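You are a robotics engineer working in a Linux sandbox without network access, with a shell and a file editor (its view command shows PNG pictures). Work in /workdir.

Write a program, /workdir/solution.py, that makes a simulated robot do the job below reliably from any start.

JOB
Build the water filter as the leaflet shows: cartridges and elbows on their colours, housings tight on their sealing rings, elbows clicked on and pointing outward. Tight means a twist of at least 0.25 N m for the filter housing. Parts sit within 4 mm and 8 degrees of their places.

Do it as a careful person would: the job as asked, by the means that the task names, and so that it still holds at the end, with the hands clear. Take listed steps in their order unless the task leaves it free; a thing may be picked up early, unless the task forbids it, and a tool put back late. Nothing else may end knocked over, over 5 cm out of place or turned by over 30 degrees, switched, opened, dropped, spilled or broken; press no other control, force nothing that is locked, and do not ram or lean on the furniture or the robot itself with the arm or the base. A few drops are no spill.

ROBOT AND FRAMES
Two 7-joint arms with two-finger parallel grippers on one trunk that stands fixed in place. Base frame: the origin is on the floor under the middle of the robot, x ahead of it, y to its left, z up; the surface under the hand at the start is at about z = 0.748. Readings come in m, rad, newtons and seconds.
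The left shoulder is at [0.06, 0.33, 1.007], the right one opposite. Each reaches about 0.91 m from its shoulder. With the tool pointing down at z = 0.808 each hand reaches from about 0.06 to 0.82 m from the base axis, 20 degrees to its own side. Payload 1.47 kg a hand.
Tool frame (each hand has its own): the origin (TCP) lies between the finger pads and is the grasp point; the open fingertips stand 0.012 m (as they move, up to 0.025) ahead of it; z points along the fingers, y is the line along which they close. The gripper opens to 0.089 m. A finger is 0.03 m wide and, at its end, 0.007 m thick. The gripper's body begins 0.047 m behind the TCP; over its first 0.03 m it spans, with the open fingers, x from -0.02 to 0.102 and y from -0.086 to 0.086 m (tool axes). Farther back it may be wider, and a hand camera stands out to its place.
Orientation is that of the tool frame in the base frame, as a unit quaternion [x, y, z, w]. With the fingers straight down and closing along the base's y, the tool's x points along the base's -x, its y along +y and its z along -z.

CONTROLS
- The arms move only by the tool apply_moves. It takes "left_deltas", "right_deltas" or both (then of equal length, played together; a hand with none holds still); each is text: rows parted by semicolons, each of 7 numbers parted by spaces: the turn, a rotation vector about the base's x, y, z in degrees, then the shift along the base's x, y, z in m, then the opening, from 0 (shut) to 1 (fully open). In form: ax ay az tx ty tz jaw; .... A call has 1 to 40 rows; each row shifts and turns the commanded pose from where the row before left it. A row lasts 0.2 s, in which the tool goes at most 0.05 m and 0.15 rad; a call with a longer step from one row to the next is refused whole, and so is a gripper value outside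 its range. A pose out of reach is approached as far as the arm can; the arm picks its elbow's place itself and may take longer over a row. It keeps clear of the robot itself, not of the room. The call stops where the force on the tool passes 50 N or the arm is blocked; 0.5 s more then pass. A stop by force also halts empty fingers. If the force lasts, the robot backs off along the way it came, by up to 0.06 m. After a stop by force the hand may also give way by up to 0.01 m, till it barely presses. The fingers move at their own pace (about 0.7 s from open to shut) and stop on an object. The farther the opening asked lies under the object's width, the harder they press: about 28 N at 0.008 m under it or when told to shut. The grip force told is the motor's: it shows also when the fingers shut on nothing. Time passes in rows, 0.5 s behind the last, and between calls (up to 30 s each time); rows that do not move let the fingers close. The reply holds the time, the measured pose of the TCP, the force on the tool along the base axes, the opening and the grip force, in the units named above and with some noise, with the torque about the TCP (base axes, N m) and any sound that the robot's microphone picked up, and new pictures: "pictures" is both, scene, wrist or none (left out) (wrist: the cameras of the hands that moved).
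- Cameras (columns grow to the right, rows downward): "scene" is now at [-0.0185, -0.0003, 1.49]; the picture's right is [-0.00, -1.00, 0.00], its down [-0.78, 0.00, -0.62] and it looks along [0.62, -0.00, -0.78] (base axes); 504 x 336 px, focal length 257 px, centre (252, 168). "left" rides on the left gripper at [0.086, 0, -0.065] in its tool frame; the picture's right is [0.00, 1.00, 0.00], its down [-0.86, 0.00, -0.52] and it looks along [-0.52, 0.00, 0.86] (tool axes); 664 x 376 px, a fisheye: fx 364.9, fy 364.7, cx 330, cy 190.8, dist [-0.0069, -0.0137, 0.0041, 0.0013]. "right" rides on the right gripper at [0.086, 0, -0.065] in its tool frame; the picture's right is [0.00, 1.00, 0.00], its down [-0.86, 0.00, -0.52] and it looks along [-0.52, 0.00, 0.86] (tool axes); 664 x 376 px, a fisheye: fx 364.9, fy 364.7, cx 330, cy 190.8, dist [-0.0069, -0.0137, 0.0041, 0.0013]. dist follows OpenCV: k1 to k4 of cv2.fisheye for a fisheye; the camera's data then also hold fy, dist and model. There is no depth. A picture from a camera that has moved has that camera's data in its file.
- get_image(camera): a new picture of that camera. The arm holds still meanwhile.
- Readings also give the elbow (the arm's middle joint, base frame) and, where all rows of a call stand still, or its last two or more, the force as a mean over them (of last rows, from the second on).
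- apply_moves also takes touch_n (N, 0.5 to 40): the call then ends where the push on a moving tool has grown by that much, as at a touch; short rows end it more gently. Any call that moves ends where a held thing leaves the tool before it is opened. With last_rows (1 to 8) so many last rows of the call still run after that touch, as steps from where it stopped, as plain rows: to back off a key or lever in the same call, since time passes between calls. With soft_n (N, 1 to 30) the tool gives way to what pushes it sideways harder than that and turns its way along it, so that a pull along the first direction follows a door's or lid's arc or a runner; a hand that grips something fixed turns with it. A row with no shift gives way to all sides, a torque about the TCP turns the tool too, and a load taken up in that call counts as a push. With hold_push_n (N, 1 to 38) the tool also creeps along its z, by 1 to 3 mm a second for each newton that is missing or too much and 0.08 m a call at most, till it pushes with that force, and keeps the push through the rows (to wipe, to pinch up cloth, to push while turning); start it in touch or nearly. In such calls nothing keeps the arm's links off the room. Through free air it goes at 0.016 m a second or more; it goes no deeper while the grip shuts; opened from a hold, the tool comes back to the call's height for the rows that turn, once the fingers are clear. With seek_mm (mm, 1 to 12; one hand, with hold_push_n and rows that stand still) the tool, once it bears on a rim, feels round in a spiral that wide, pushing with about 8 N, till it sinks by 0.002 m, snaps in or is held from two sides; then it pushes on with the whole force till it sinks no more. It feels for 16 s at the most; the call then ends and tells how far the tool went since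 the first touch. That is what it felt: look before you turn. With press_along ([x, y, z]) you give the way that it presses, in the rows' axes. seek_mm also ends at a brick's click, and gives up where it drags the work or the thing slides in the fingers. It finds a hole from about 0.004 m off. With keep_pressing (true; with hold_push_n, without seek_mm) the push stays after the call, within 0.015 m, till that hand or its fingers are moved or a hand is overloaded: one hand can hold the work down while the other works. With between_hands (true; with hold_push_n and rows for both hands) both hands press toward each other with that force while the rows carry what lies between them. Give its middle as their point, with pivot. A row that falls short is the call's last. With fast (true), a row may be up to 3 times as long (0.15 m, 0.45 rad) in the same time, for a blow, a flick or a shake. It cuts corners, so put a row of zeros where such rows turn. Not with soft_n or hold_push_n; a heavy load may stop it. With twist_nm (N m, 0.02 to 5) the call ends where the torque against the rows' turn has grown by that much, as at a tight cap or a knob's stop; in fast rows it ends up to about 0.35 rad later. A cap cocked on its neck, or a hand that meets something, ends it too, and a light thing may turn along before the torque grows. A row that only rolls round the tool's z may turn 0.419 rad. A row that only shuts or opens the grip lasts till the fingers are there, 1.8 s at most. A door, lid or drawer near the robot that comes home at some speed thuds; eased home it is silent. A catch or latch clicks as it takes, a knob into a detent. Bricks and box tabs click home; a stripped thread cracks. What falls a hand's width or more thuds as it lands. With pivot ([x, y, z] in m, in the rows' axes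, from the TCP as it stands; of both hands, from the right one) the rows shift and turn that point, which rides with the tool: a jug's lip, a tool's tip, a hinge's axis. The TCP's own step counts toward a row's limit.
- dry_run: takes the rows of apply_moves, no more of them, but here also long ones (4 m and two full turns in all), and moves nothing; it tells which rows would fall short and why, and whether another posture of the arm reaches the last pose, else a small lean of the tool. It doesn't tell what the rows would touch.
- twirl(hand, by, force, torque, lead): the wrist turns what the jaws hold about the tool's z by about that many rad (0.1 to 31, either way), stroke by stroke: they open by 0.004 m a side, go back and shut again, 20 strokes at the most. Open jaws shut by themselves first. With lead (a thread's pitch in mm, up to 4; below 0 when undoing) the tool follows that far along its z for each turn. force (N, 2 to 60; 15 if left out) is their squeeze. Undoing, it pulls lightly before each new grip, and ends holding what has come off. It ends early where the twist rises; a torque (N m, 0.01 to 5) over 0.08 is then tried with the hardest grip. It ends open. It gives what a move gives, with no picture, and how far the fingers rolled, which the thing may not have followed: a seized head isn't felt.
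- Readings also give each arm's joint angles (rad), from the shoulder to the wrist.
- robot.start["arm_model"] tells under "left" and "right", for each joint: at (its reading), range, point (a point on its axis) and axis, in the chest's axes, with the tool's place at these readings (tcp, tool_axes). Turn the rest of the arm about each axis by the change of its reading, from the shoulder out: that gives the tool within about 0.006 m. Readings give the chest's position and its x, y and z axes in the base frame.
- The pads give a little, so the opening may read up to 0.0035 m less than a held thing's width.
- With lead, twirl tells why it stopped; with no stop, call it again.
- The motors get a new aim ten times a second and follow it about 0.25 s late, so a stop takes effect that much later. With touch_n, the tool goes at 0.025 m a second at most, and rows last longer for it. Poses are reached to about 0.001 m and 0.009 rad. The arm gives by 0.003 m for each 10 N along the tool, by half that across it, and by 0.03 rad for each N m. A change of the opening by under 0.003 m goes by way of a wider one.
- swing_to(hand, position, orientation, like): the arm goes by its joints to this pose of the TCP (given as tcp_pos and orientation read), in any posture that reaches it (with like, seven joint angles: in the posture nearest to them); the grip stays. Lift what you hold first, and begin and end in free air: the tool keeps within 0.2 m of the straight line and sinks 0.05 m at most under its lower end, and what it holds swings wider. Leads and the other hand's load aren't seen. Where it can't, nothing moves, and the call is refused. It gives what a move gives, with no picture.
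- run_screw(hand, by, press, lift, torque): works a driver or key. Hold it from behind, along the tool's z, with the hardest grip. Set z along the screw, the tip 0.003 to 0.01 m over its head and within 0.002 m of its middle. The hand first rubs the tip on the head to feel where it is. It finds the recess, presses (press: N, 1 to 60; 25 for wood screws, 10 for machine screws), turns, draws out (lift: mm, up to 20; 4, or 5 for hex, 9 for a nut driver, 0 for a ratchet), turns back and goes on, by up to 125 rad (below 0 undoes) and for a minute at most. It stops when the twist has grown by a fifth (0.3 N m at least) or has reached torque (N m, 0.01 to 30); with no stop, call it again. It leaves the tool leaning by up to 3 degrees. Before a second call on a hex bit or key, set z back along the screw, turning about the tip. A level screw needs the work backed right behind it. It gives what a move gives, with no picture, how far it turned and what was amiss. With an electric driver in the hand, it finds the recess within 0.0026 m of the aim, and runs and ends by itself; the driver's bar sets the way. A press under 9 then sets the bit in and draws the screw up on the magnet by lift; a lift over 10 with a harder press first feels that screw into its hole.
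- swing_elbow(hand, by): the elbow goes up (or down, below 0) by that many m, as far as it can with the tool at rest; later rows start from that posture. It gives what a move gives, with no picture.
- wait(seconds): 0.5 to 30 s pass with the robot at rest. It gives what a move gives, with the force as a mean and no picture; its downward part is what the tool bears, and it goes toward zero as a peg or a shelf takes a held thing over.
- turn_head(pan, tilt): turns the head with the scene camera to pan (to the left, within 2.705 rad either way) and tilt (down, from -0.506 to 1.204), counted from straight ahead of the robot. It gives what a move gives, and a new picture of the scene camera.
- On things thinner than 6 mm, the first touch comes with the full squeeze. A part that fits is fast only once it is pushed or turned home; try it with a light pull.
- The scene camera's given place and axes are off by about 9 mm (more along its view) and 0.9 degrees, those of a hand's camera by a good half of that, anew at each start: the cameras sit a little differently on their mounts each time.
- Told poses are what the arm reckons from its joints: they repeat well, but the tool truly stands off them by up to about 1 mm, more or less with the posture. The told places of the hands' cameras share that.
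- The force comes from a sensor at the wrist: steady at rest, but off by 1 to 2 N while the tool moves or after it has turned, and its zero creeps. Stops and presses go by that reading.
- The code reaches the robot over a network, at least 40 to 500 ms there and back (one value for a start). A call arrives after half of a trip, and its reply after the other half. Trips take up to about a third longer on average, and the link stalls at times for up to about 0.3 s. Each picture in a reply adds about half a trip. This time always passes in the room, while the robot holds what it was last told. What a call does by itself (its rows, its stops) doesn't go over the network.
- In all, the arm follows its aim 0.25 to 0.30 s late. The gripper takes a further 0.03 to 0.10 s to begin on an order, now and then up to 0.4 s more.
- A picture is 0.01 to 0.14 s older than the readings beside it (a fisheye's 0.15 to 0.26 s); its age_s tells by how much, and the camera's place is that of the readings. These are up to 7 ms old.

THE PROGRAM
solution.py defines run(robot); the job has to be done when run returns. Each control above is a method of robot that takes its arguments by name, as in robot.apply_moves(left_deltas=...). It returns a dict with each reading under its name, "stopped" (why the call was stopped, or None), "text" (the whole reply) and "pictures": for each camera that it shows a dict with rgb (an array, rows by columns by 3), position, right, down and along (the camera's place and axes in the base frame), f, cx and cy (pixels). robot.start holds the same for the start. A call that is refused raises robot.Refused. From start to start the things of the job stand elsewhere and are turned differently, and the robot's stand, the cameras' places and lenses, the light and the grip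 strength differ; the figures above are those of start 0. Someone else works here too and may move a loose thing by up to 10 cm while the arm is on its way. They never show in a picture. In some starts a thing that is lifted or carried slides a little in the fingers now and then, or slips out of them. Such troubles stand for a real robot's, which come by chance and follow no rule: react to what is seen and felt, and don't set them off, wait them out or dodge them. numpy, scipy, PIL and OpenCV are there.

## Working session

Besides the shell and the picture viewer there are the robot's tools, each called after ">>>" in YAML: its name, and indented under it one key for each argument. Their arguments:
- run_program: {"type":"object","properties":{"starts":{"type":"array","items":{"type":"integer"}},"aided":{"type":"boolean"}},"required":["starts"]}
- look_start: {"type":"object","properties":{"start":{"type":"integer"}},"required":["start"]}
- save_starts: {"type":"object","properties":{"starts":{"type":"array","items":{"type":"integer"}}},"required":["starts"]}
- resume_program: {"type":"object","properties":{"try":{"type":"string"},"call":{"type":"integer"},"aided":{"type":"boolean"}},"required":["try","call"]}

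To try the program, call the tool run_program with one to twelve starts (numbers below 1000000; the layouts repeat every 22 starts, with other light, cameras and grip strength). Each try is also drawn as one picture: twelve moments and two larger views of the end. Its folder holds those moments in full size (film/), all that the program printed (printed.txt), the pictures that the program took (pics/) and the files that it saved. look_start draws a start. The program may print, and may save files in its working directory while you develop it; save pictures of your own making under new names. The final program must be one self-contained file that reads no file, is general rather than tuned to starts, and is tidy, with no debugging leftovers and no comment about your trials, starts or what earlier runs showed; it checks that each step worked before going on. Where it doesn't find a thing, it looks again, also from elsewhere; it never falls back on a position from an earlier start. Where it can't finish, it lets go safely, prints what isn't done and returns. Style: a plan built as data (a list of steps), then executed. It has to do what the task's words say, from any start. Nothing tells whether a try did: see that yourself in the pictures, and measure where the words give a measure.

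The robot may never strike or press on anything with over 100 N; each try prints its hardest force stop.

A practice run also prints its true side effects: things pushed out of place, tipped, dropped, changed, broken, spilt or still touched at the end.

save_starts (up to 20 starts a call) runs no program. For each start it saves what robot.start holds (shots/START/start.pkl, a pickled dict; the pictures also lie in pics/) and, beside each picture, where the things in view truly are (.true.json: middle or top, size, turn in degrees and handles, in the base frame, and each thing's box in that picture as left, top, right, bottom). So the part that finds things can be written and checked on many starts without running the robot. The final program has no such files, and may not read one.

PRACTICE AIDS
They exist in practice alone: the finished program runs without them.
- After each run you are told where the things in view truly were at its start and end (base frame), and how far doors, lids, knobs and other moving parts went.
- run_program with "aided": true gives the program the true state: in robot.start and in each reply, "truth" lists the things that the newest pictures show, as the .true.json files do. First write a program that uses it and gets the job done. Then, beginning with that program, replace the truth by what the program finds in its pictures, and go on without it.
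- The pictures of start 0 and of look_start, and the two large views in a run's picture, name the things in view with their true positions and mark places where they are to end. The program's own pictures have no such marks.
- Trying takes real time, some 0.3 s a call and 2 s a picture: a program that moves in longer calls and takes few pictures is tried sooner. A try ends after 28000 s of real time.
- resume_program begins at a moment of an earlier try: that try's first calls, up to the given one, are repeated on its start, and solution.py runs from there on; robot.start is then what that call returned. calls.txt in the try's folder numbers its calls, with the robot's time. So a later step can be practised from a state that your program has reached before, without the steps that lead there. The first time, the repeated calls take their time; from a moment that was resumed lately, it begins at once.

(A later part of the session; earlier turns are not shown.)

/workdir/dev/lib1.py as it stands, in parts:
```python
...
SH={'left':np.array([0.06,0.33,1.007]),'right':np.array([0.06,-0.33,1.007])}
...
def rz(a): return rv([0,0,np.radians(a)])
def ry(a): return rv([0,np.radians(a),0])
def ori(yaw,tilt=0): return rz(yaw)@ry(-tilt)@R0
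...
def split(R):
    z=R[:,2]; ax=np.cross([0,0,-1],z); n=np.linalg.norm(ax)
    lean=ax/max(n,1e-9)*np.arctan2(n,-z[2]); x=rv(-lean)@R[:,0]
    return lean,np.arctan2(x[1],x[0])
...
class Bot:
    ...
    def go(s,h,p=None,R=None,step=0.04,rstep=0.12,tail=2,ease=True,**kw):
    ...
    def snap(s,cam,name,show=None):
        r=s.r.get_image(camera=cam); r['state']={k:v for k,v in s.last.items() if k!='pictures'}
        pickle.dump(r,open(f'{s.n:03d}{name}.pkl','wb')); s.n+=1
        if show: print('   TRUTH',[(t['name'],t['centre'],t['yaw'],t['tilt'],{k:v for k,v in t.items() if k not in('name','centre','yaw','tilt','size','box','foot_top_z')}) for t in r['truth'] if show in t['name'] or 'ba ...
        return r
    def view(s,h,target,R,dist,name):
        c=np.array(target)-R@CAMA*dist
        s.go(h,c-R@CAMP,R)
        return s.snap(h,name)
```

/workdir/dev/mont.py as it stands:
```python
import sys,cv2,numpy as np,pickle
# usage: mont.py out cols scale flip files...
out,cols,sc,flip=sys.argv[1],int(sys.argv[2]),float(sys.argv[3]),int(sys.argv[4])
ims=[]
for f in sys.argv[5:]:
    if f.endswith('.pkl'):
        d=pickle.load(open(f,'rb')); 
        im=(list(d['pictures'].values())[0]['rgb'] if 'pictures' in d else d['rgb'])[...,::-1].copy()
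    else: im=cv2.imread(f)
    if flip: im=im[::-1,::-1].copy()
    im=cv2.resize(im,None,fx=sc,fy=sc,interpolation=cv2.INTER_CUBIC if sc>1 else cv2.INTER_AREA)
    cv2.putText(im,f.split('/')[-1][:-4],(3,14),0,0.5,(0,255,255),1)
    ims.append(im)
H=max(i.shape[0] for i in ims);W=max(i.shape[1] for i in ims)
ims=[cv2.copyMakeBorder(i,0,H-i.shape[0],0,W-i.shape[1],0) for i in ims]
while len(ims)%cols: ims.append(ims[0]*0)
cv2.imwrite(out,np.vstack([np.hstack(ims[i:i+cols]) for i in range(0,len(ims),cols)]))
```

View /workdir/dev/a.png

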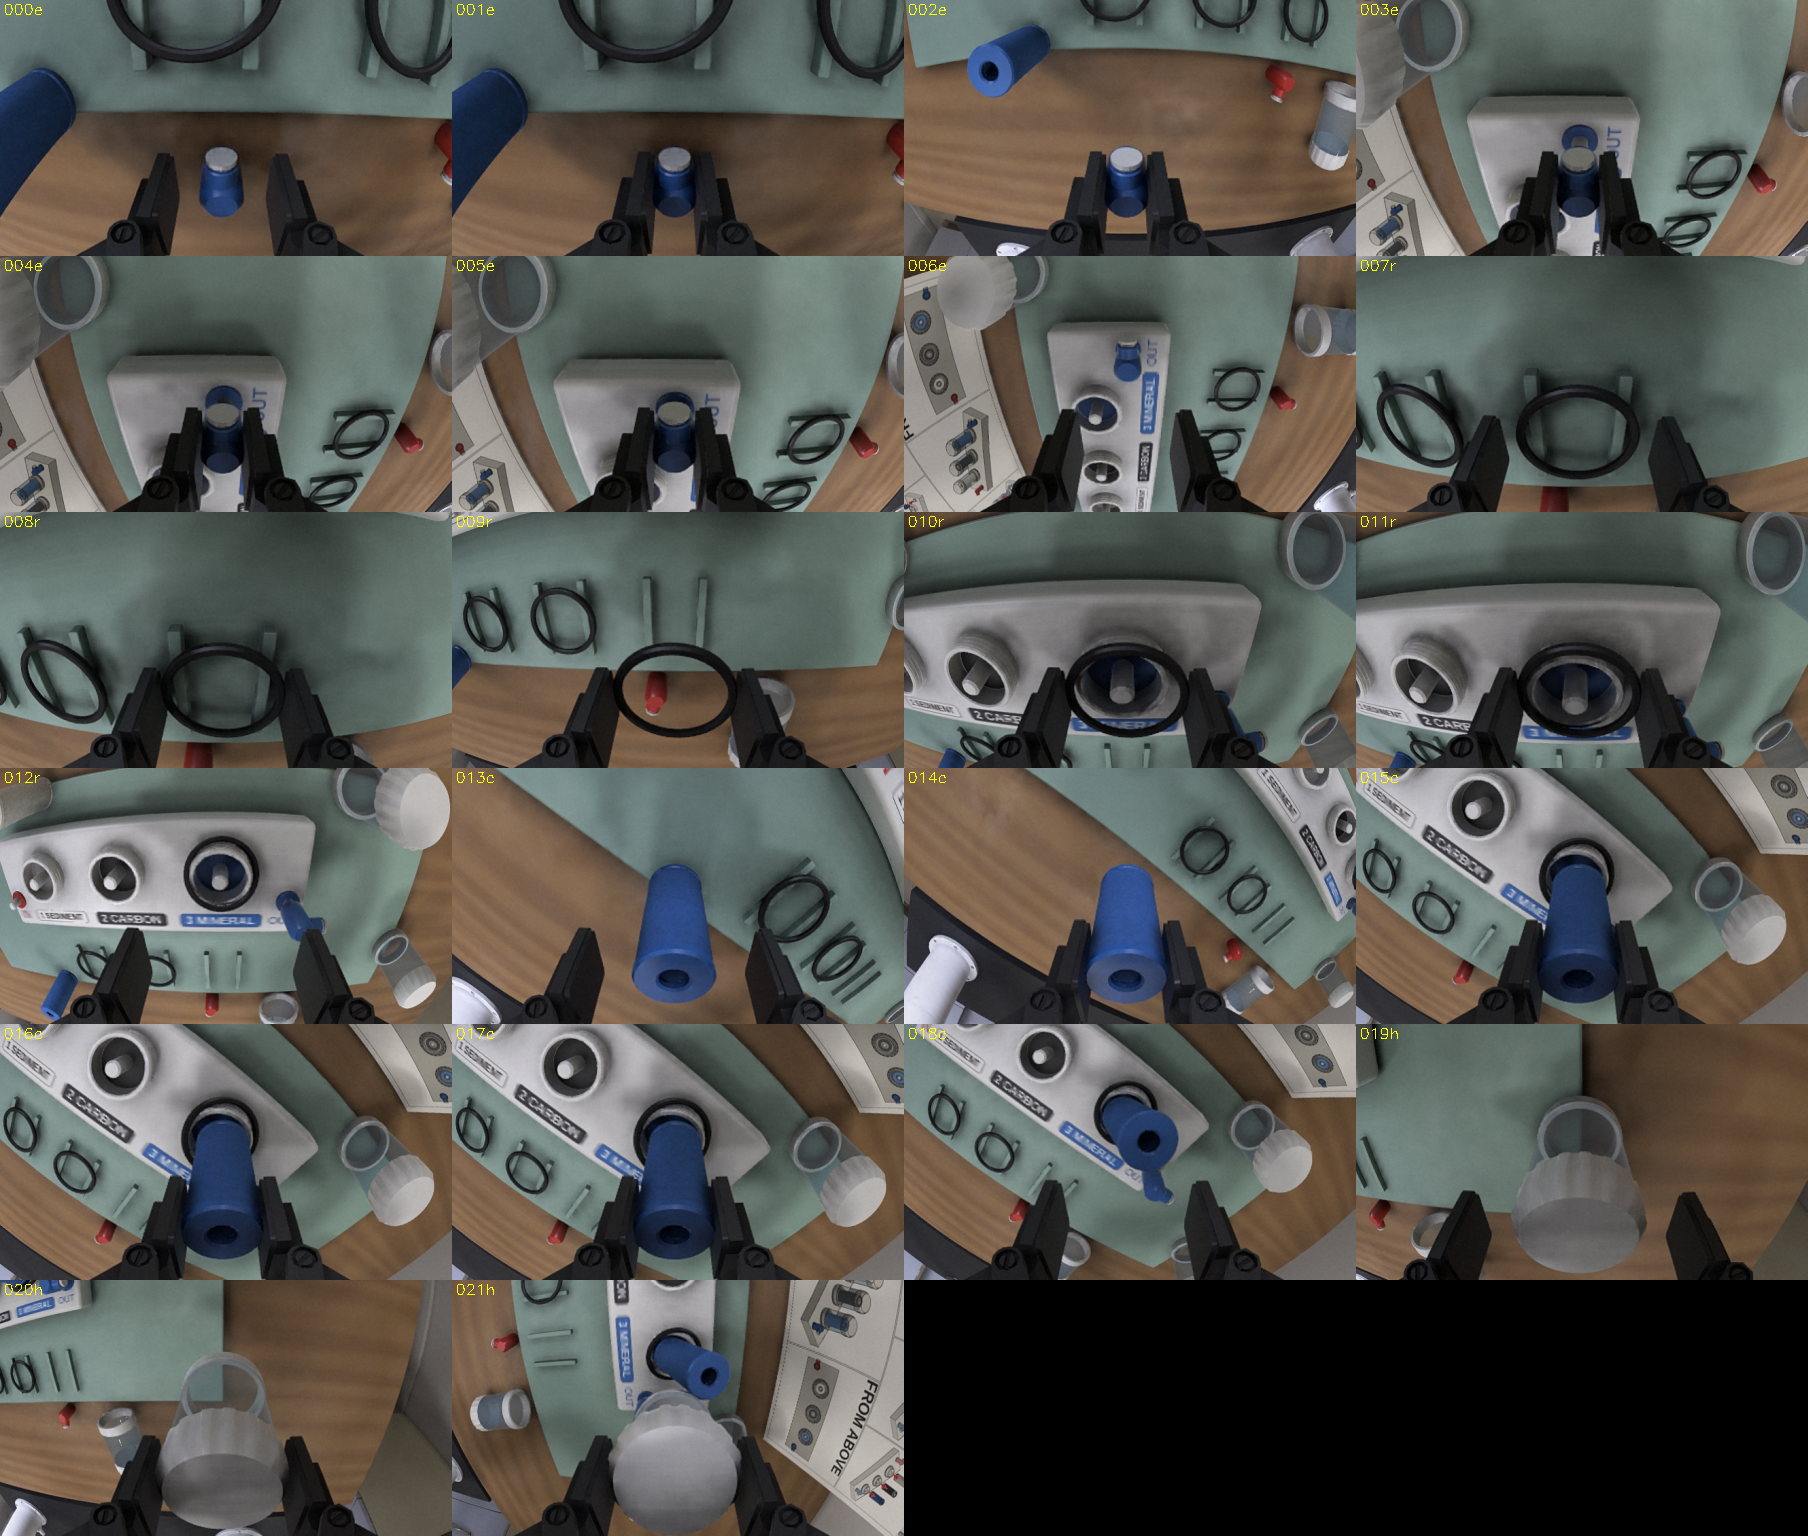

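```bash
cd /workdir; cat dev/lib1.py > solution.py; cat >> solution.py <<'E'
def run(robot):
    b=Bot(robot); Z=np.array([0,0,1.]); t0=time.time()
    import io,contextlib
    with contextlib.redirect_stdout(open('log.txt','w')):
      T={}
      b.go('right',[0.33,-0.5,1.07],ori(0))
      for h,sg,ys in (('left',1,(0.12,0.36)),('right',-1,(-0.32,-0.08))):
        for x,y in ((0.48,ys[0]),(0.72,ys[0]),(0.72,ys[1]),(0.48,ys[1])):
            r=b.view(h,[x,y,0.75],ori(0,31),0.42,'s')
            for t in r['truth']: T[(t['name'],round(t['centre'][0]/0.03),round(t['centre'][1]/0.03))]=t
        for t in T.values():
            c=np.array(t['centre']); n=t['name']
            if 'base' in n:
                b.view(h,c+[0,0.05*sg,0],ori(0,25),0.27,'base'); b.view(h,c+[0,0.05*sg,0],rz(-20*sg)@ry(-15)@ori(-110*sg,0),0.27,'base')
            elif ('cartridge' in n or 'housing' in n or 'elbow' in n) and (c[1]-0.02)*sg>0:
                d=c-SH[h]; az=np.degrees(np.arctan2(d[1],d[0])); far=np.hypot(*d[:2])
                b.view(h,c,ori(az,np.clip((far-0.5)*150,5,40)),0.27,n.split()[-1][:3])
        b.go(h,[0.33,0.5*sg,1.07],ori(0))
      b.snap('scene','scene')
    print(time.time()-t0,[t for t in T.values() if 'leaf' in t['name']])
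E
```

```text
(no output)
```

>>> run_program:
  starts: [1,3,4,6,7,9,10,11,17,18,19,21]
  aided: true

```text
start 1: the program ran to its end; ended at 87 s after 44 calls; force stops 0; side effects: none; picture: runs/007_start1/film.png
truly, at the start (base frame, m): filter base middle [0.68, 0.109, 0.79], turned -90.0 degrees; sealing ring middle [0.534, 0.198, 0.77], turned -90.0 degrees; white filter cartridge middle [0.853, 0.376, 0.766], turned 88.0 degrees; sealing ring middle [0.535, 0.108, 0.77], turned -90.0 degrees; black filter cartridge middle [0.441, 0.235, 0.788], turned 163.0 degrees; sealing ring middle [0.535, 0.018, 0.77], turned -90.0 degrees; blue filter cartridge middle [0.441, 0.321, 0.788], turned -161.0 degrees; filter housing middle [0.406, -0.141, 0.778], turned 93.0 degrees; filter housing middle [0.837, -0.198, 0.777], turned -94.0 degrees; filter housing middle [0.671, -0.302, 0.778], turned 180.0 degrees; red elbow connector middle [0.452, -0.073, 0.759], turned 89.0 degrees; blue elbow connector middle [0.762, 0.227, 0.776], turned -23.0 degrees; green draining board middle [0.63, 0.109, 0.758], turned -90.0 degrees
truly, at the end (base frame, m): filter base middle [0.68, 0.109, 0.79], turned -90.0 degrees; sealing ring middle [0.534, 0.198, 0.77], turned -90.0 degrees; white filter cartridge middle [0.853, 0.376, 0.766], turned 88.0 degrees; sealing ring middle [0.535, 0.108, 0.77], turned -90.0 degrees; black filter cartridge middle [0.441, 0.235, 0.788], turned 163.0 degrees; sealing ring middle [0.535, 0.018, 0.77], turned -90.0 degrees; blue filter cartridge middle [0.441, 0.321, 0.788], turned -161.0 degrees; filter housing middle [0.406, -0.141, 0.778], turned 93.0 degrees; filter housing middle [0.837, -0.198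, 0.777], turned -94.0 degrees; filter housing middle [0.671, -0.302, 0.778], turned 180.0 degrees; red elbow connector middle [0.452, -0.073, 0.759], turned 89.0 degrees; blue elbow connector middle [0.762, 0.227, 0.776], turned -23.0 degrees
192.045969247818 [{'name': 'water filter leaflet', 'centre': [0.91, 0.086, 0.881], 'size': [0.42, 0.193, 0.265], 'yaw': -94.0, 'tilt': 0, 'foot_top_z': [0.748, 1.013]}]

start 3: the program ran to its end; ended at 92 s after 44 calls; force stops 0; side effects: none; picture: runs/007_start3/film.png
truly, at the start (base frame, m): filter base middle [0.715, -0.051, 0.79], turned -87.0 degrees; sealing ring middle [0.566, 0.031, 0.77], turned -87.0 degrees; white filter cartridge middle [0.452, -0.076, 0.766], turned -83.0 degrees; sealing ring middle [0.57, -0.059, 0.77], turned -87.0 degrees; black filter cartridge middle [0.772, 0.356, 0.788], turned 49.0 degrees; sealing ring middle [0.575, -0.149, 0.77], turned -87.0 degrees; blue filter cartridge middle [0.633, 0.218, 0.8], turned -102.0 degrees; filter housing middle [0.738, -0.417, 0.797], turned -77.0 degrees; filter housing middle [0.618, -0.335, 0.809], turned 30.0 degrees; filter housing middle [0.46, -0.283, 0.778], turned -80.0 degrees; red elbow connector middle [0.743, -0.284, 0.776], turned 37.0 degrees; blue elbow connector middle [0.483, 0.09, 0.757], turned -85.0 degrees; green draining board middle [0.665, -0.054, 0.758], turned -87.0 degrees
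truly, at the end (base frame, m): filter base middle [0.715, -0.051, 0.79], turned -87.0 degrees; sealing ring middle [0.566, 0.031, 0.77], turned -87.0 degrees; white filter cartridge middle [0.452, -0.076, 0.766], turned -83.0 degrees; sealing ring middle [0.57, -0.059, 0.77], turned -87.0 degrees; black filter cartridge middle [0.772, 0.356, 0.788], turned 49.0 degrees; sealing ring middle [0.575, -0.149, 0.77], turned -87.0 degrees; blue filter cartridge middle [0.633, 0.218, 0.8], turned -102.0 degrees; filter housing middle [0.738, -0.417, 0.797], turned -77.0 degrees; filter housing middle [0.618, -0.335, 0.809], turned 30.0 degrees; filter housing middle [0.46, -0.283, 0.778], turned -80.0 degrees; blue elbow connector middle [0.483, 0.09, 0.757], turned -85.0 degrees
198.99626326560974 [{'name': 'water filter leaflet', 'centre': [0.964, -0.041, 0.881], 'size': [0.42, 0.193, 0.265], 'yaw': -90.0, 'tilt': 0, 'foot_top_z': [0.748, 1.013]}]

start 4: the program ran to its end; ended at 97 s after 44 calls; force stops 0; side effects: none; picture: runs/007_start4/film.png
truly, at the start (base frame, m): filter base middle [0.717, 0.095, 0.79], turned -90.0 degrees; sealing ring middle [0.571, 0.184, 0.77], turned -90.0 degrees; white filter cartridge middle [0.47, 0.08, 0.788], turned -41.0 degrees; sealing ring middle [0.572, 0.094, 0.77], turned -90.0 degrees; black filter cartridge middle [0.876, 0.392, 0.766], turned 93.0 degrees; sealing ring middle [0.572, 0.004, 0.77], turned -90.0 degrees; blue filter cartridge middle [0.664, 0.305, 0.8], turned -45.0 degrees; filter housing middle [0.709, -0.276, 0.797], turned 6.0 degrees; filter housing middle [0.734, -0.156, 0.809], turned 94.0 degrees; filter housing middle [0.556, -0.136, 0.809], turned -130.0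 degrees; red elbow connector middle [0.814, 0.09, 0.776], turned 124.0 degrees; blue elbow connector middle [0.525, 0.342, 0.776], turned 128.0 degrees; green draining board middle [0.667, 0.095, 0.758], turned -90.0 degrees
truly, at the end (base frame, m): filter base middle [0.717, 0.095, 0.79], turned -90.0 degrees; sealing ring middle [0.571, 0.184, 0.77], turned -90.0 degrees; white filter cartridge middle [0.47, 0.08, 0.788], turned -41.0 degrees; sealing ring middle [0.572, 0.094, 0.77], turned -90.0 degrees; black filter cartridge middle [0.876, 0.392, 0.766], turned 93.0 degrees; sealing ring middle [0.572, 0.004, 0.77], turned -90.0 degrees; blue filter cartridge middle [0.664, 0.305, 0.8], turned -45.0 degrees; filter housing middle [0.709, -0.276, 0.797], turned 6.0 degrees; filter housing middle [0.734, -0.156, 0.809], turned 94.0 degrees; filter housing middle [0.556, -0.136, 0.809], turned -130.0 degrees; red elbow connector middle [0.814, 0.09, 0.776], turned 124.0 degrees; blue elbow connector middle [0.525, 0.342, 0.776], turned 128.0 degrees
192.36947321891785 [{'name': 'water filter leaflet', 'centre': [0.964, 0.05, 0.881], 'size': [0.42, 0.193, 0.265], 'yaw': -86.0, 'tilt': 0, 'foot_top_z': [0.748, 1.013]}]

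start 6: the program ran to its end; ended at 87 s after 44 calls; force stops 0; side effects: none; picture: runs/007_start6/film.png
truly, at the start (base frame, m): filter base middle [0.675, 0.014, 0.79], turned -90.0 degrees; sealing ring middle [0.53, 0.104, 0.77], turned -90.0 degrees; white filter cartridge middle [0.583, 0.235, 0.8], turned 28.0 degrees; sealing ring middle [0.53, 0.014, 0.77], turned -90.0 degrees; black filter cartridge middle [0.419, 0.222, 0.765], turned 92.0 degrees; sealing ring middle [0.53, -0.076, 0.77], turned -90.0 degrees; blue filter cartridge middle [0.487, 0.314, 0.8], turned 48.0 degrees; filter housing middle [0.419, -0.262, 0.777], turned 86.0 degrees; filter housing middle [0.81, -0.352, 0.777], turned 45.0 degrees; filter housing middle [0.414, -0.062, 0.797], turned -152.0 degrees; red elbow connector middle [0.427, 0.022, 0.764], turned -139.0 degrees; blue elbow connector middle [0.453, 0.151, 0.757], turned 88.0 degrees; green draining board middle [0.625, 0.014, 0.758], turned -90.0 degrees
truly, at the end (base frame, m): filter base middle [0.675, 0.014, 0.79], turned -90.0 degrees; sealing ring middle [0.53, 0.104, 0.77], turned -90.0 degrees; white filter cartridge middle [0.583, 0.235, 0.8], turned 28.0 degrees; sealing ring middle [0.53, 0.014, 0.77], turned -90.0 degrees; black filter cartridge middle [0.419, 0.222, 0.765], turned 92.0 degrees; sealing ring middle [0.53, -0.076, 0.77], turned -90.0 degrees; blue filter cartridge middle [0.487, 0.314, 0.8], turned 48.0 degrees; filter housing middle [0.419, -0.262, 0.777], turned 86.0 degrees; filter housing middle [0.81, -0.352, 0.777], turned 45.0 degrees; filter housing middle [0.414, -0.062, 0.797], turned -152.0 degrees; red elbow connector middle [0.427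, 0.022, 0.764], turned -139.0 degrees; blue elbow connector middle [0.453, 0.151, 0.757], turned 88.0 degrees
195.16850996017456 [{'name': 'water filter leaflet', 'centre': [0.902, 0.028, 0.881], 'size': [0.42, 0.193, 0.265], 'yaw': -88.0, 'tilt': 0, 'foot_top_z': [0.748, 1.013]}]

start 7: the program ran to its end; ended at 87 s after 44 calls; force stops 0; side effects: none; picture: runs/007_start7/film.png
truly, at the start (base frame, m): filter base middle [0.67, -0.06, 0.79], turned -90.0 degrees; sealing ring middle [0.525, 0.03, 0.77], turned -90.0 degrees; white filter cartridge middle [0.5, 0.221, 0.8], turned 45.0 degrees; sealing ring middle [0.525, -0.06, 0.77], turned -90.0 degrees; black filter cartridge middle [0.608, 0.302, 0.788], turned -67.0 degrees; sealing ring middle [0.525, -0.15, 0.77], turned -90.0 degrees; blue filter cartridge middle [0.525, 0.108, 0.8], turned -69.0 degrees; filter housing middle [0.54, -0.376, 0.809], turned 57.0 degrees; filter housing middle [0.403, -0.26, 0.777], turned -85.0 degrees; filter housing middle [0.823, -0.389, 0.777], turned -109.0 degrees; red elbow connector middle [0.646, -0.271, 0.776], turned -77.0 degrees; blue elbow connector middle [0.44, -0.104, 0.764], turned 17.0 degrees; green draining board middle [0.62, -0.06, 0.758], turned -90.0 degrees
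truly, at the end (base frame, m): filter base middle [0.67, -0.06, 0.79], turned -90.0 degrees; sealing ring middle [0.525, 0.03, 0.77], turned -90.0 degrees; white filter cartridge middle [0.5, 0.221, 0.8], turned 45.0 degrees; sealing ring middle [0.525, -0.06, 0.77], turned -90.0 degrees; black filter cartridge middle [0.608, 0.302, 0.788], turned -67.0 degrees; sealing ring middle [0.525, -0.15, 0.77], turned -90.0 degrees; blue filter cartridge middle [0.525, 0.108, 0.8], turned -69.0 degrees; filter housing middle [0.54, -0.376, 0.809], turned 57.0 degrees; filter housing middle [0.403, -0.26, 0.777], turned -85.0 degrees; filter housing middle [0.823, -0.389, 0.777], turned -109.0 degrees; red elbow connector middle [0.646, -0.271, 0.776], turned -77.0 degrees; blue elbow connector middle [0.44, -0.104, 0.764], turned 17.0 degrees
189.91098022460938 [{'name': 'water filter leaflet', 'centre': [0.89, -0.066, 0.881], 'size': [0.42, 0.193, 0.265], 'yaw': -90.0, 'tilt': 0, 'foot_top_z': [0.748, 1.013]}]

start 9: the program ran to its end; ended at 92 s after 44 calls; force stops 0; side effects: none; picture: runs/007_start9/film.png
truly, at the start (base frame, m): filter base middle [0.67, 0.14, 0.79], turned -90.0 degrees; sealing ring middle [0.525, 0.23, 0.77], turned -90.0 degrees; white filter cartridge middle [0.601, 0.425, 0.8], turned 159.0 degrees; sealing ring middle [0.525, 0.14, 0.77], turned -90.0 degrees; black filter cartridge middle [0.622, 0.514, 0.788], turned 104.0 degrees; sealing ring middle [0.525, 0.05, 0.77], turned -90.0 degrees; blue filter cartridge middle [0.767, 0.036, 0.8], turned 160.0 degrees; filter housing middle [0.564, -0.121, 0.809], turned 4.0 degrees; filter housing middle [0.681, -0.126, 0.809], turned 73.0 degrees; filter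 housing middle [0.401, -0.137, 0.777], turned 89.0 degrees; red elbow connector middle [0.483, -0.029, 0.776], turned 75.0 degrees; blue elbow connector middle [0.447, 0.264, 0.764], turned 84.0 degrees; green draining board middle [0.62, 0.14, 0.758], turned -90.0 degrees
truly, at the end (base frame, m): filter base middle [0.67, 0.14, 0.79], turned -90.0 degrees; sealing ring middle [0.525, 0.23, 0.77], turned -90.0 degrees; white filter cartridge middle [0.601, 0.425, 0.8], turned 159.0 degrees; sealing ring middle [0.525, 0.14, 0.77], turned -90.0 degrees; black filter cartridge middle [0.622, 0.514, 0.788], turned 104.0 degrees; sealing ring middle [0.525, 0.05, 0.77], turned -90.0 degrees; blue filter cartridge middle [0.767, 0.036, 0.8], turned 160.0 degrees; filter housing middle [0.564, -0.121, 0.809], turned 4.0 degrees; filter housing middle [0.681, -0.126, 0.809], turned 73.0 degrees; filter housing middle [0.401, -0.137, 0.777], turned 89.0 degrees; red elbow connector middle [0.483, -0.029, 0.776], turned 75.0 degrees; blue elbow connector middle [0.447, 0.264, 0.764], turned 84.0 degrees
192.17060613632202 [{'name': 'water filter leaflet', 'centre': [0.914, 0.167, 0.881], 'size': [0.42, 0.193, 0.265], 'yaw': -90.0, 'tilt': 0, 'foot_top_z': [0.748, 1.013]}]

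start 10: the program ran to its end; ended at 91 s after 44 calls; force stops 0; side effects: none; picture: runs/007_start10/film.png
truly, at the start (base frame, m): filter base middle [0.67, 0.09, 0.79], turned -90.0 degrees; sealing ring middle [0.525, 0.18, 0.77], turned -90.0 degrees; white filter cartridge middle [0.492, 0.361, 0.8], turned -97.0 degrees; sealing ring middle [0.525, 0.09, 0.77], turned -90.0 degrees; black filter cartridge middle [0.435, 0.298, 0.788], turned 148.0 degrees; sealing ring middle [0.525, 0.0, 0.77], turned -90.0 degrees; blue filter cartridge middle [0.574, 0.332, 0.8], turned -160.0 degrees; filter housing middle [0.437, 0.054, 0.797], turned -45.0 degrees; filter housing middle [0.484, -0.191, 0.809], turned -169.0 degrees; filter housing middle [0.725, -0.132, 0.809], turned -90.0 degrees; red elbow connector middle [0.575, -0.263, 0.757], turned 2.0 degrees; blue elbow connector middle [0.538, 0.437, 0.757], turned -171.0 degrees; green draining board middle [0.62, 0.09, 0.758], turned -90.0 degrees
truly, at the end (base frame, m): filter base middle [0.67, 0.09, 0.79], turned -90.0 degrees; sealing ring middle [0.525, 0.18, 0.77], turned -90.0 degrees; white filter cartridge middle [0.492, 0.361, 0.8], turned -97.0 degrees; sealing ring middle [0.525, 0.09, 0.77], turned -90.0 degrees; black filter cartridge middle [0.435, 0.298, 0.788], turned 148.0 degrees; sealing ring middle [0.525, 0.0, 0.77], turned -90.0 degrees; blue filter cartridge middle [0.574, 0.332, 0.8], turned -160.0 degrees; filter housing middle [0.437, 0.054, 0.797], turned -45.0 degrees; filter housing middle [0.484, -0.191, 0.809], turned -169.0 degrees; filter housing middle [0.725, -0.132, 0.809], turned -90.0 degrees; red elbow connector middle [0.575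, -0.263, 0.757], turned 2.0 degrees; blue elbow connector middle [0.538, 0.437, 0.757], turned -171.0 degrees
200.23690938949585 [{'name': 'water filter leaflet', 'centre': [0.894, 0.074, 0.881], 'size': [0.42, 0.193, 0.265], 'yaw': -92.0, 'tilt': 0, 'foot_top_z': [0.748, 1.013]}]

start 11: the program ran to its end; ended at 101 s after 44 calls; force stops 0; side effects: none; picture: runs/007_start11/film.png
truly, at the start (base frame, m): filter base middle [0.67, 0.04, 0.79], turned -90.0 degrees; sealing ring middle [0.525, 0.13, 0.77], turned -90.0 degrees; white filter cartridge middle [0.636, 0.344, 0.8], turned -21.0 degrees; sealing ring middle [0.525, 0.04, 0.77], turned -90.0 degrees; black filter cartridge middle [0.828, 0.348, 0.765], turned -90.0 degrees; sealing ring middle [0.525, -0.05, 0.77], turned -90.0 degrees; blue filter cartridge middle [0.55, 0.34, 0.8], turned 135.0 degrees; filter housing middle [0.426, -0.057, 0.797], turned -173.0 degrees; filter housing middle [0.493, -0.164, 0.809], turned 169.0 degrees; filter housing middle [0.725, -0.182, 0.809], turned -90.0 degrees; red elbow connector middle [0.754, -0.309, 0.757], turned 9.0 degrees; blue elbow connector middle [0.463, 0.071, 0.764], turned 14.0 degrees; green draining board middle [0.62, 0.04, 0.758], turned -90.0 degrees
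truly, at the end (base frame, m): filter base middle [0.67, 0.04, 0.79], turned -90.0 degrees; sealing ring middle [0.525, 0.13, 0.77], turned -90.0 degrees; white filter cartridge middle [0.636, 0.344, 0.8], turned -21.0 degrees; sealing ring middle [0.525, 0.04, 0.77], turned -90.0 degrees; black filter cartridge middle [0.828, 0.348, 0.765], turned -90.0 degrees; sealing ring middle [0.525, -0.05, 0.77], turned -90.0 degrees; blue filter cartridge middle [0.55, 0.34, 0.8], turned 135.0 degrees; filter housing middle [0.426, -0.057, 0.797], turned -173.0 degrees; filter housing middle [0.493, -0.164, 0.809], turned 169.0 degrees; filter housing middle [0.725, -0.182, 0.809], turned -90.0 degrees; blue elbow connector middle [0.463, 0.071, 0.764], turned 14.0 degrees
199.58741354942322 [{'name': 'water filter leaflet', 'centre': [0.915, 0.049, 0.881], 'size': [0.42, 0.193, 0.265], 'yaw': -89.0, 'tilt': 0, 'foot_top_z': [0.748, 1.013]}]

start 17: the program ran to its end; ended at 97 s after 44 calls; force stops 0; side effects: none; picture: runs/007_start17/film.png
truly, at the start (base frame, m): filter base middle [0.67, -0.06, 0.79], turned -90.0 degrees; sealing ring middle [0.525, 0.03, 0.77], turned -90.0 degrees; white filter cartridge middle [0.76, -0.133, 0.8], turned -103.0 degrees; sealing ring middle [0.525, -0.06, 0.77], turned -90.0 degrees; black filter cartridge middle [0.56, 0.181, 0.8], turned -143.0 degrees; sealing ring middle [0.525, -0.15, 0.77], turned -90.0 degrees; blue filter cartridge middle [0.662, 0.199, 0.8], turned -30.0 degrees; filter housing middle [0.418, -0.117, 0.797], turned 119.0 degrees; filter housing middle [0.639, -0.46, 0.777], turned 5.0 degrees; filter housing middle [0.82, -0.344, 0.777], turned -91.0 degrees; red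 elbow connector middle [0.701, -0.268, 0.776], turned -22.0 degrees; blue elbow connector middle [0.418, -0.015, 0.764], turned 177.0 degrees; green draining board middle [0.62, -0.06, 0.758], turned -90.0 degrees
truly, at the end (base frame, m): filter base middle [0.67, -0.06, 0.79], turned -90.0 degrees; sealing ring middle [0.525, 0.03, 0.77], turned -90.0 degrees; white filter cartridge middle [0.76, -0.133, 0.8], turned -103.0 degrees; sealing ring middle [0.525, -0.06, 0.77], turned -90.0 degrees; black filter cartridge middle [0.56, 0.181, 0.8], turned -143.0 degrees; sealing ring middle [0.525, -0.15, 0.77], turned -90.0 degrees; blue filter cartridge middle [0.662, 0.199, 0.8], turned -30.0 degrees; filter housing middle [0.418, -0.117, 0.797], turned 119.0 degrees; filter housing middle [0.639, -0.46, 0.777], turned 5.0 degrees; filter housing middle [0.82, -0.344, 0.777], turned -91.0 degrees; red elbow connector middle [0.701, -0.268, 0.776], turned -22.0 degrees; blue elbow connector middle [0.418, -0.015, 0.764], turned 177.0 degrees
202.97084617614746 [{'name': 'water filter leaflet', 'centre': [0.898, -0.003, 0.881], 'size': [0.42, 0.193, 0.265], 'yaw': -91.0, 'tilt': 0, 'foot_top_z': [0.748, 1.013]}]

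start 18: the program ran to its end; ended at 86 s after 44 calls; force stops 0; side effects: none; picture: runs/007_start18/film.png
truly, at the start (base frame, m): filter base middle [0.716, 0.173, 0.79], turned -91.0 degrees; sealing ring middle [0.572, 0.265, 0.77], turned -91.0 degrees; white filter cartridge middle [0.465, 0.224, 0.788], turned -39.0 degrees; sealing ring middle [0.571, 0.175, 0.77], turned -91.0 degrees; black filter cartridge middle [0.563, 0.495, 0.8], turned -149.0 degrees; sealing ring middle [0.57, 0.085, 0.77], turned -91.0 degrees; blue filter cartridge middle [0.652, 0.475, 0.8], turned -173.0 degrees; filter housing middle [0.568, -0.149, 0.809], turned 173.0 degrees; filter housing middle [0.523, -0.05, 0.809], turned -129.0 degrees; filter housing middle [0.696, -0.083, 0.809], turned 102.0 degrees; red elbow connector middle [0.692, -0.236, 0.764], turned -69.0 degrees; blue elbow connector middle [0.835, 0.436, 0.764], turned -61.0 degrees; green draining board middle [0.666, 0.174, 0.758], turned -91.0 degrees
truly, at the end (base frame, m): filter base middle [0.716, 0.173, 0.79], turned -91.0 degrees; sealing ring middle [0.572, 0.265, 0.77], turned -91.0 degrees; white filter cartridge middle [0.465, 0.224, 0.788], turned -39.0 degrees; sealing ring middle [0.571, 0.175, 0.77], turned -91.0 degrees; black filter cartridge middle [0.563, 0.495, 0.8], turned -149.0 degrees; sealing ring middle [0.57, 0.085, 0.77], turned -91.0 degrees; blue filter cartridge middle [0.652, 0.475, 0.8], turned -173.0 degrees; filter housing middle [0.568, -0.149, 0.809], turned 173.0 degrees; filter housing middle [0.523, -0.05, 0.809], turned -129.0 degrees; filter housing middle [0.696, -0.083, 0.809], turned 102.0 degrees; red elbow connector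 middle [0.692, -0.236, 0.764], turned -69.0 degrees; blue elbow connector middle [0.835, 0.436, 0.764], turned -61.0 degrees
188.86623811721802 [{'name': 'water filter leaflet', 'centre': [0.945, 0.108, 0.881], 'size': [0.42, 0.193, 0.265], 'yaw': -87.0, 'tilt': 0, 'foot_top_z': [0.748, 1.013]}]

start 19: the program ran to its end; ended at 86 s after 44 calls; force stops 0; side effects: none; picture: runs/007_start19/film.png
truly, at the start (base frame, m): filter base middle [0.72, 0.14, 0.79], turned -90.0 degrees; sealing ring middle [0.575, 0.23, 0.77], turned -90.0 degrees; white filter cartridge middle [0.611, 0.421, 0.8], turned -176.0 degrees; sealing ring middle [0.575, 0.14, 0.77], turned -90.0 degrees; black filter cartridge middle [0.794, 0.349, 0.8], turned -132.0 degrees; sealing ring middle [0.575, 0.05, 0.77], turned -90.0 degrees; blue filter cartridge middle [0.596, 0.298, 0.8], turned 150.0 degrees; filter housing middle [0.471, -0.034, 0.797], turned -11.0 degrees; filter housing middle [0.8, -0.114, 0.809], turned -62.0 degrees; filter housing middle [0.613, -0.271, 0.778], turned -3.0 degrees; red elbow connector middle [0.761, -0.217, 0.764], turned -102.0 degrees; blue elbow connector middle [0.526, 0.389, 0.776], turned 155.0 degrees; green draining board middle [0.67, 0.14, 0.758], turned -90.0 degrees
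truly, at the end (base frame, m): filter base middle [0.72, 0.14, 0.79], turned -90.0 degrees; sealing ring middle [0.575, 0.23, 0.77], turned -90.0 degrees; white filter cartridge middle [0.611, 0.421, 0.8], turned -176.0 degrees; sealing ring middle [0.575, 0.14, 0.77], turned -90.0 degrees; black filter cartridge middle [0.794, 0.349, 0.8], turned -132.0 degrees; sealing ring middle [0.575, 0.05, 0.77], turned -90.0 degrees; blue filter cartridge middle [0.596, 0.298, 0.8], turned 150.0 degrees; filter housing middle [0.471, -0.034, 0.797], turned -11.0 degrees; filter housing middle [0.8, -0.114, 0.809], turned -62.0 degrees; filter housing middle [0.613, -0.271, 0.778], turned -3.0 degrees; blue elbow connector middle [0.526, 0.389, 0.776], turned 155.0 degrees
181.24169921875 [{'name': 'water filter leaflet', 'centre': [0.971, 0.153, 0.881], 'size': [0.42, 0.193, 0.265], 'yaw': -88.0, 'tilt': 0, 'foot_top_z': [0.748, 1.013]}]

start 21: the program ran to its end; ended at 88 s after 44 calls; force stops 0; side effects: none; picture: runs/007_start21/film.png
truly, at the start (base frame, m): filter base middle [0.681, 0.085, 0.79], turned 85.0 degrees; sealing ring middle [0.542, 0.157, 0.77], turned -90.0 degrees; white filter cartridge middle [0.757, 0.299, 0.8], turned -58.0 degrees; sealing ring middle [0.542, 0.067, 0.77], turned -90.0 degrees; black filter cartridge middle [0.412, 0.275, 0.766], turned -85.0 degrees; sealing ring middle [0.542, -0.023, 0.77], turned -90.0 degrees; blue filter cartridge middle [0.765, 0.363, 0.8], turned 27.0 degrees; filter housing middle [0.489, -0.212, 0.809], turned 33.0 degrees; filter housing middle [0.618, -0.245, 0.809], turned 129.0 degrees; filter housing middle [0.62, -0.141, 0.809], turned 25.0 degrees; red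 elbow connector middle [0.42, 0.115, 0.764], turned 43.0 degrees; blue elbow connector middle [0.512, 0.218, 0.776], turned -174.0 degrees; green draining board middle [0.637, 0.067, 0.758], turned -90.0 degrees
truly, at the end (base frame, m): filter base middle [0.681, 0.085, 0.79], turned 85.0 degrees; sealing ring middle [0.542, 0.157, 0.77], turned -90.0 degrees; white filter cartridge middle [0.757, 0.299, 0.8], turned -58.0 degrees; sealing ring middle [0.542, 0.067, 0.77], turned -90.0 degrees; black filter cartridge middle [0.412, 0.275, 0.766], turned -85.0 degrees; sealing ring middle [0.542, -0.023, 0.77], turned -90.0 degrees; blue filter cartridge middle [0.765, 0.363, 0.8], turned 27.0 degrees; filter housing middle [0.489, -0.212, 0.809], turned 33.0 degrees; filter housing middle [0.618, -0.245, 0.809], turned 129.0 degrees; filter housing middle [0.62, -0.141, 0.809], turned 25.0 degrees; red elbow connector middle [0.42, 0.115, 0.764], turned 43.0 degrees; blue elbow connector middle [0.512, 0.218, 0.776], turned -174.0 degrees
197.75243735313416 [{'name': 'water filter leaflet', 'centre': [0.914, 0.07, 0.881], 'size': [0.42, 0.193, 0.265], 'yaw': -92.0, 'tilt': 0, 'foot_top_z': [0.748, 1.013]}]
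```

```bash
cd /workdir/runs; ls; df -h . | tail -1; du -sh .
```

```text
002_start1
004_start0
005_start0
006_start0
007_start1
007_start10
007_start11
007_start17
007_start18
007_start19
007_start21
007_start3
007_start4
007_start6
007_start7
007_start9
/dev/vda        252G  1.9G   80G   3% /
413M	.
```

```bash
cd /workdir; python3 dev/mont.py dev/a.png 4 0.72 0 runs/007_start1/0*.pkl; python3 dev/mont.py dev/b.png 4 0.72 0 runs/007_start*/000s.pkl runs/007_start*/002s.pkl; grep -h "" runs/007_start*/log.txt | awk '{print}' | python3 -c "
import sys,re
for l in sys.stdin:
    m=re.search(r'err \[(.*?)\] \[(.*?)\]',l)
    e=[abs(float(x)) for x in m.group(1).split()]
    if max(e)>2: print(l[:260].rstrip())
"
```

```text
(no output)
```

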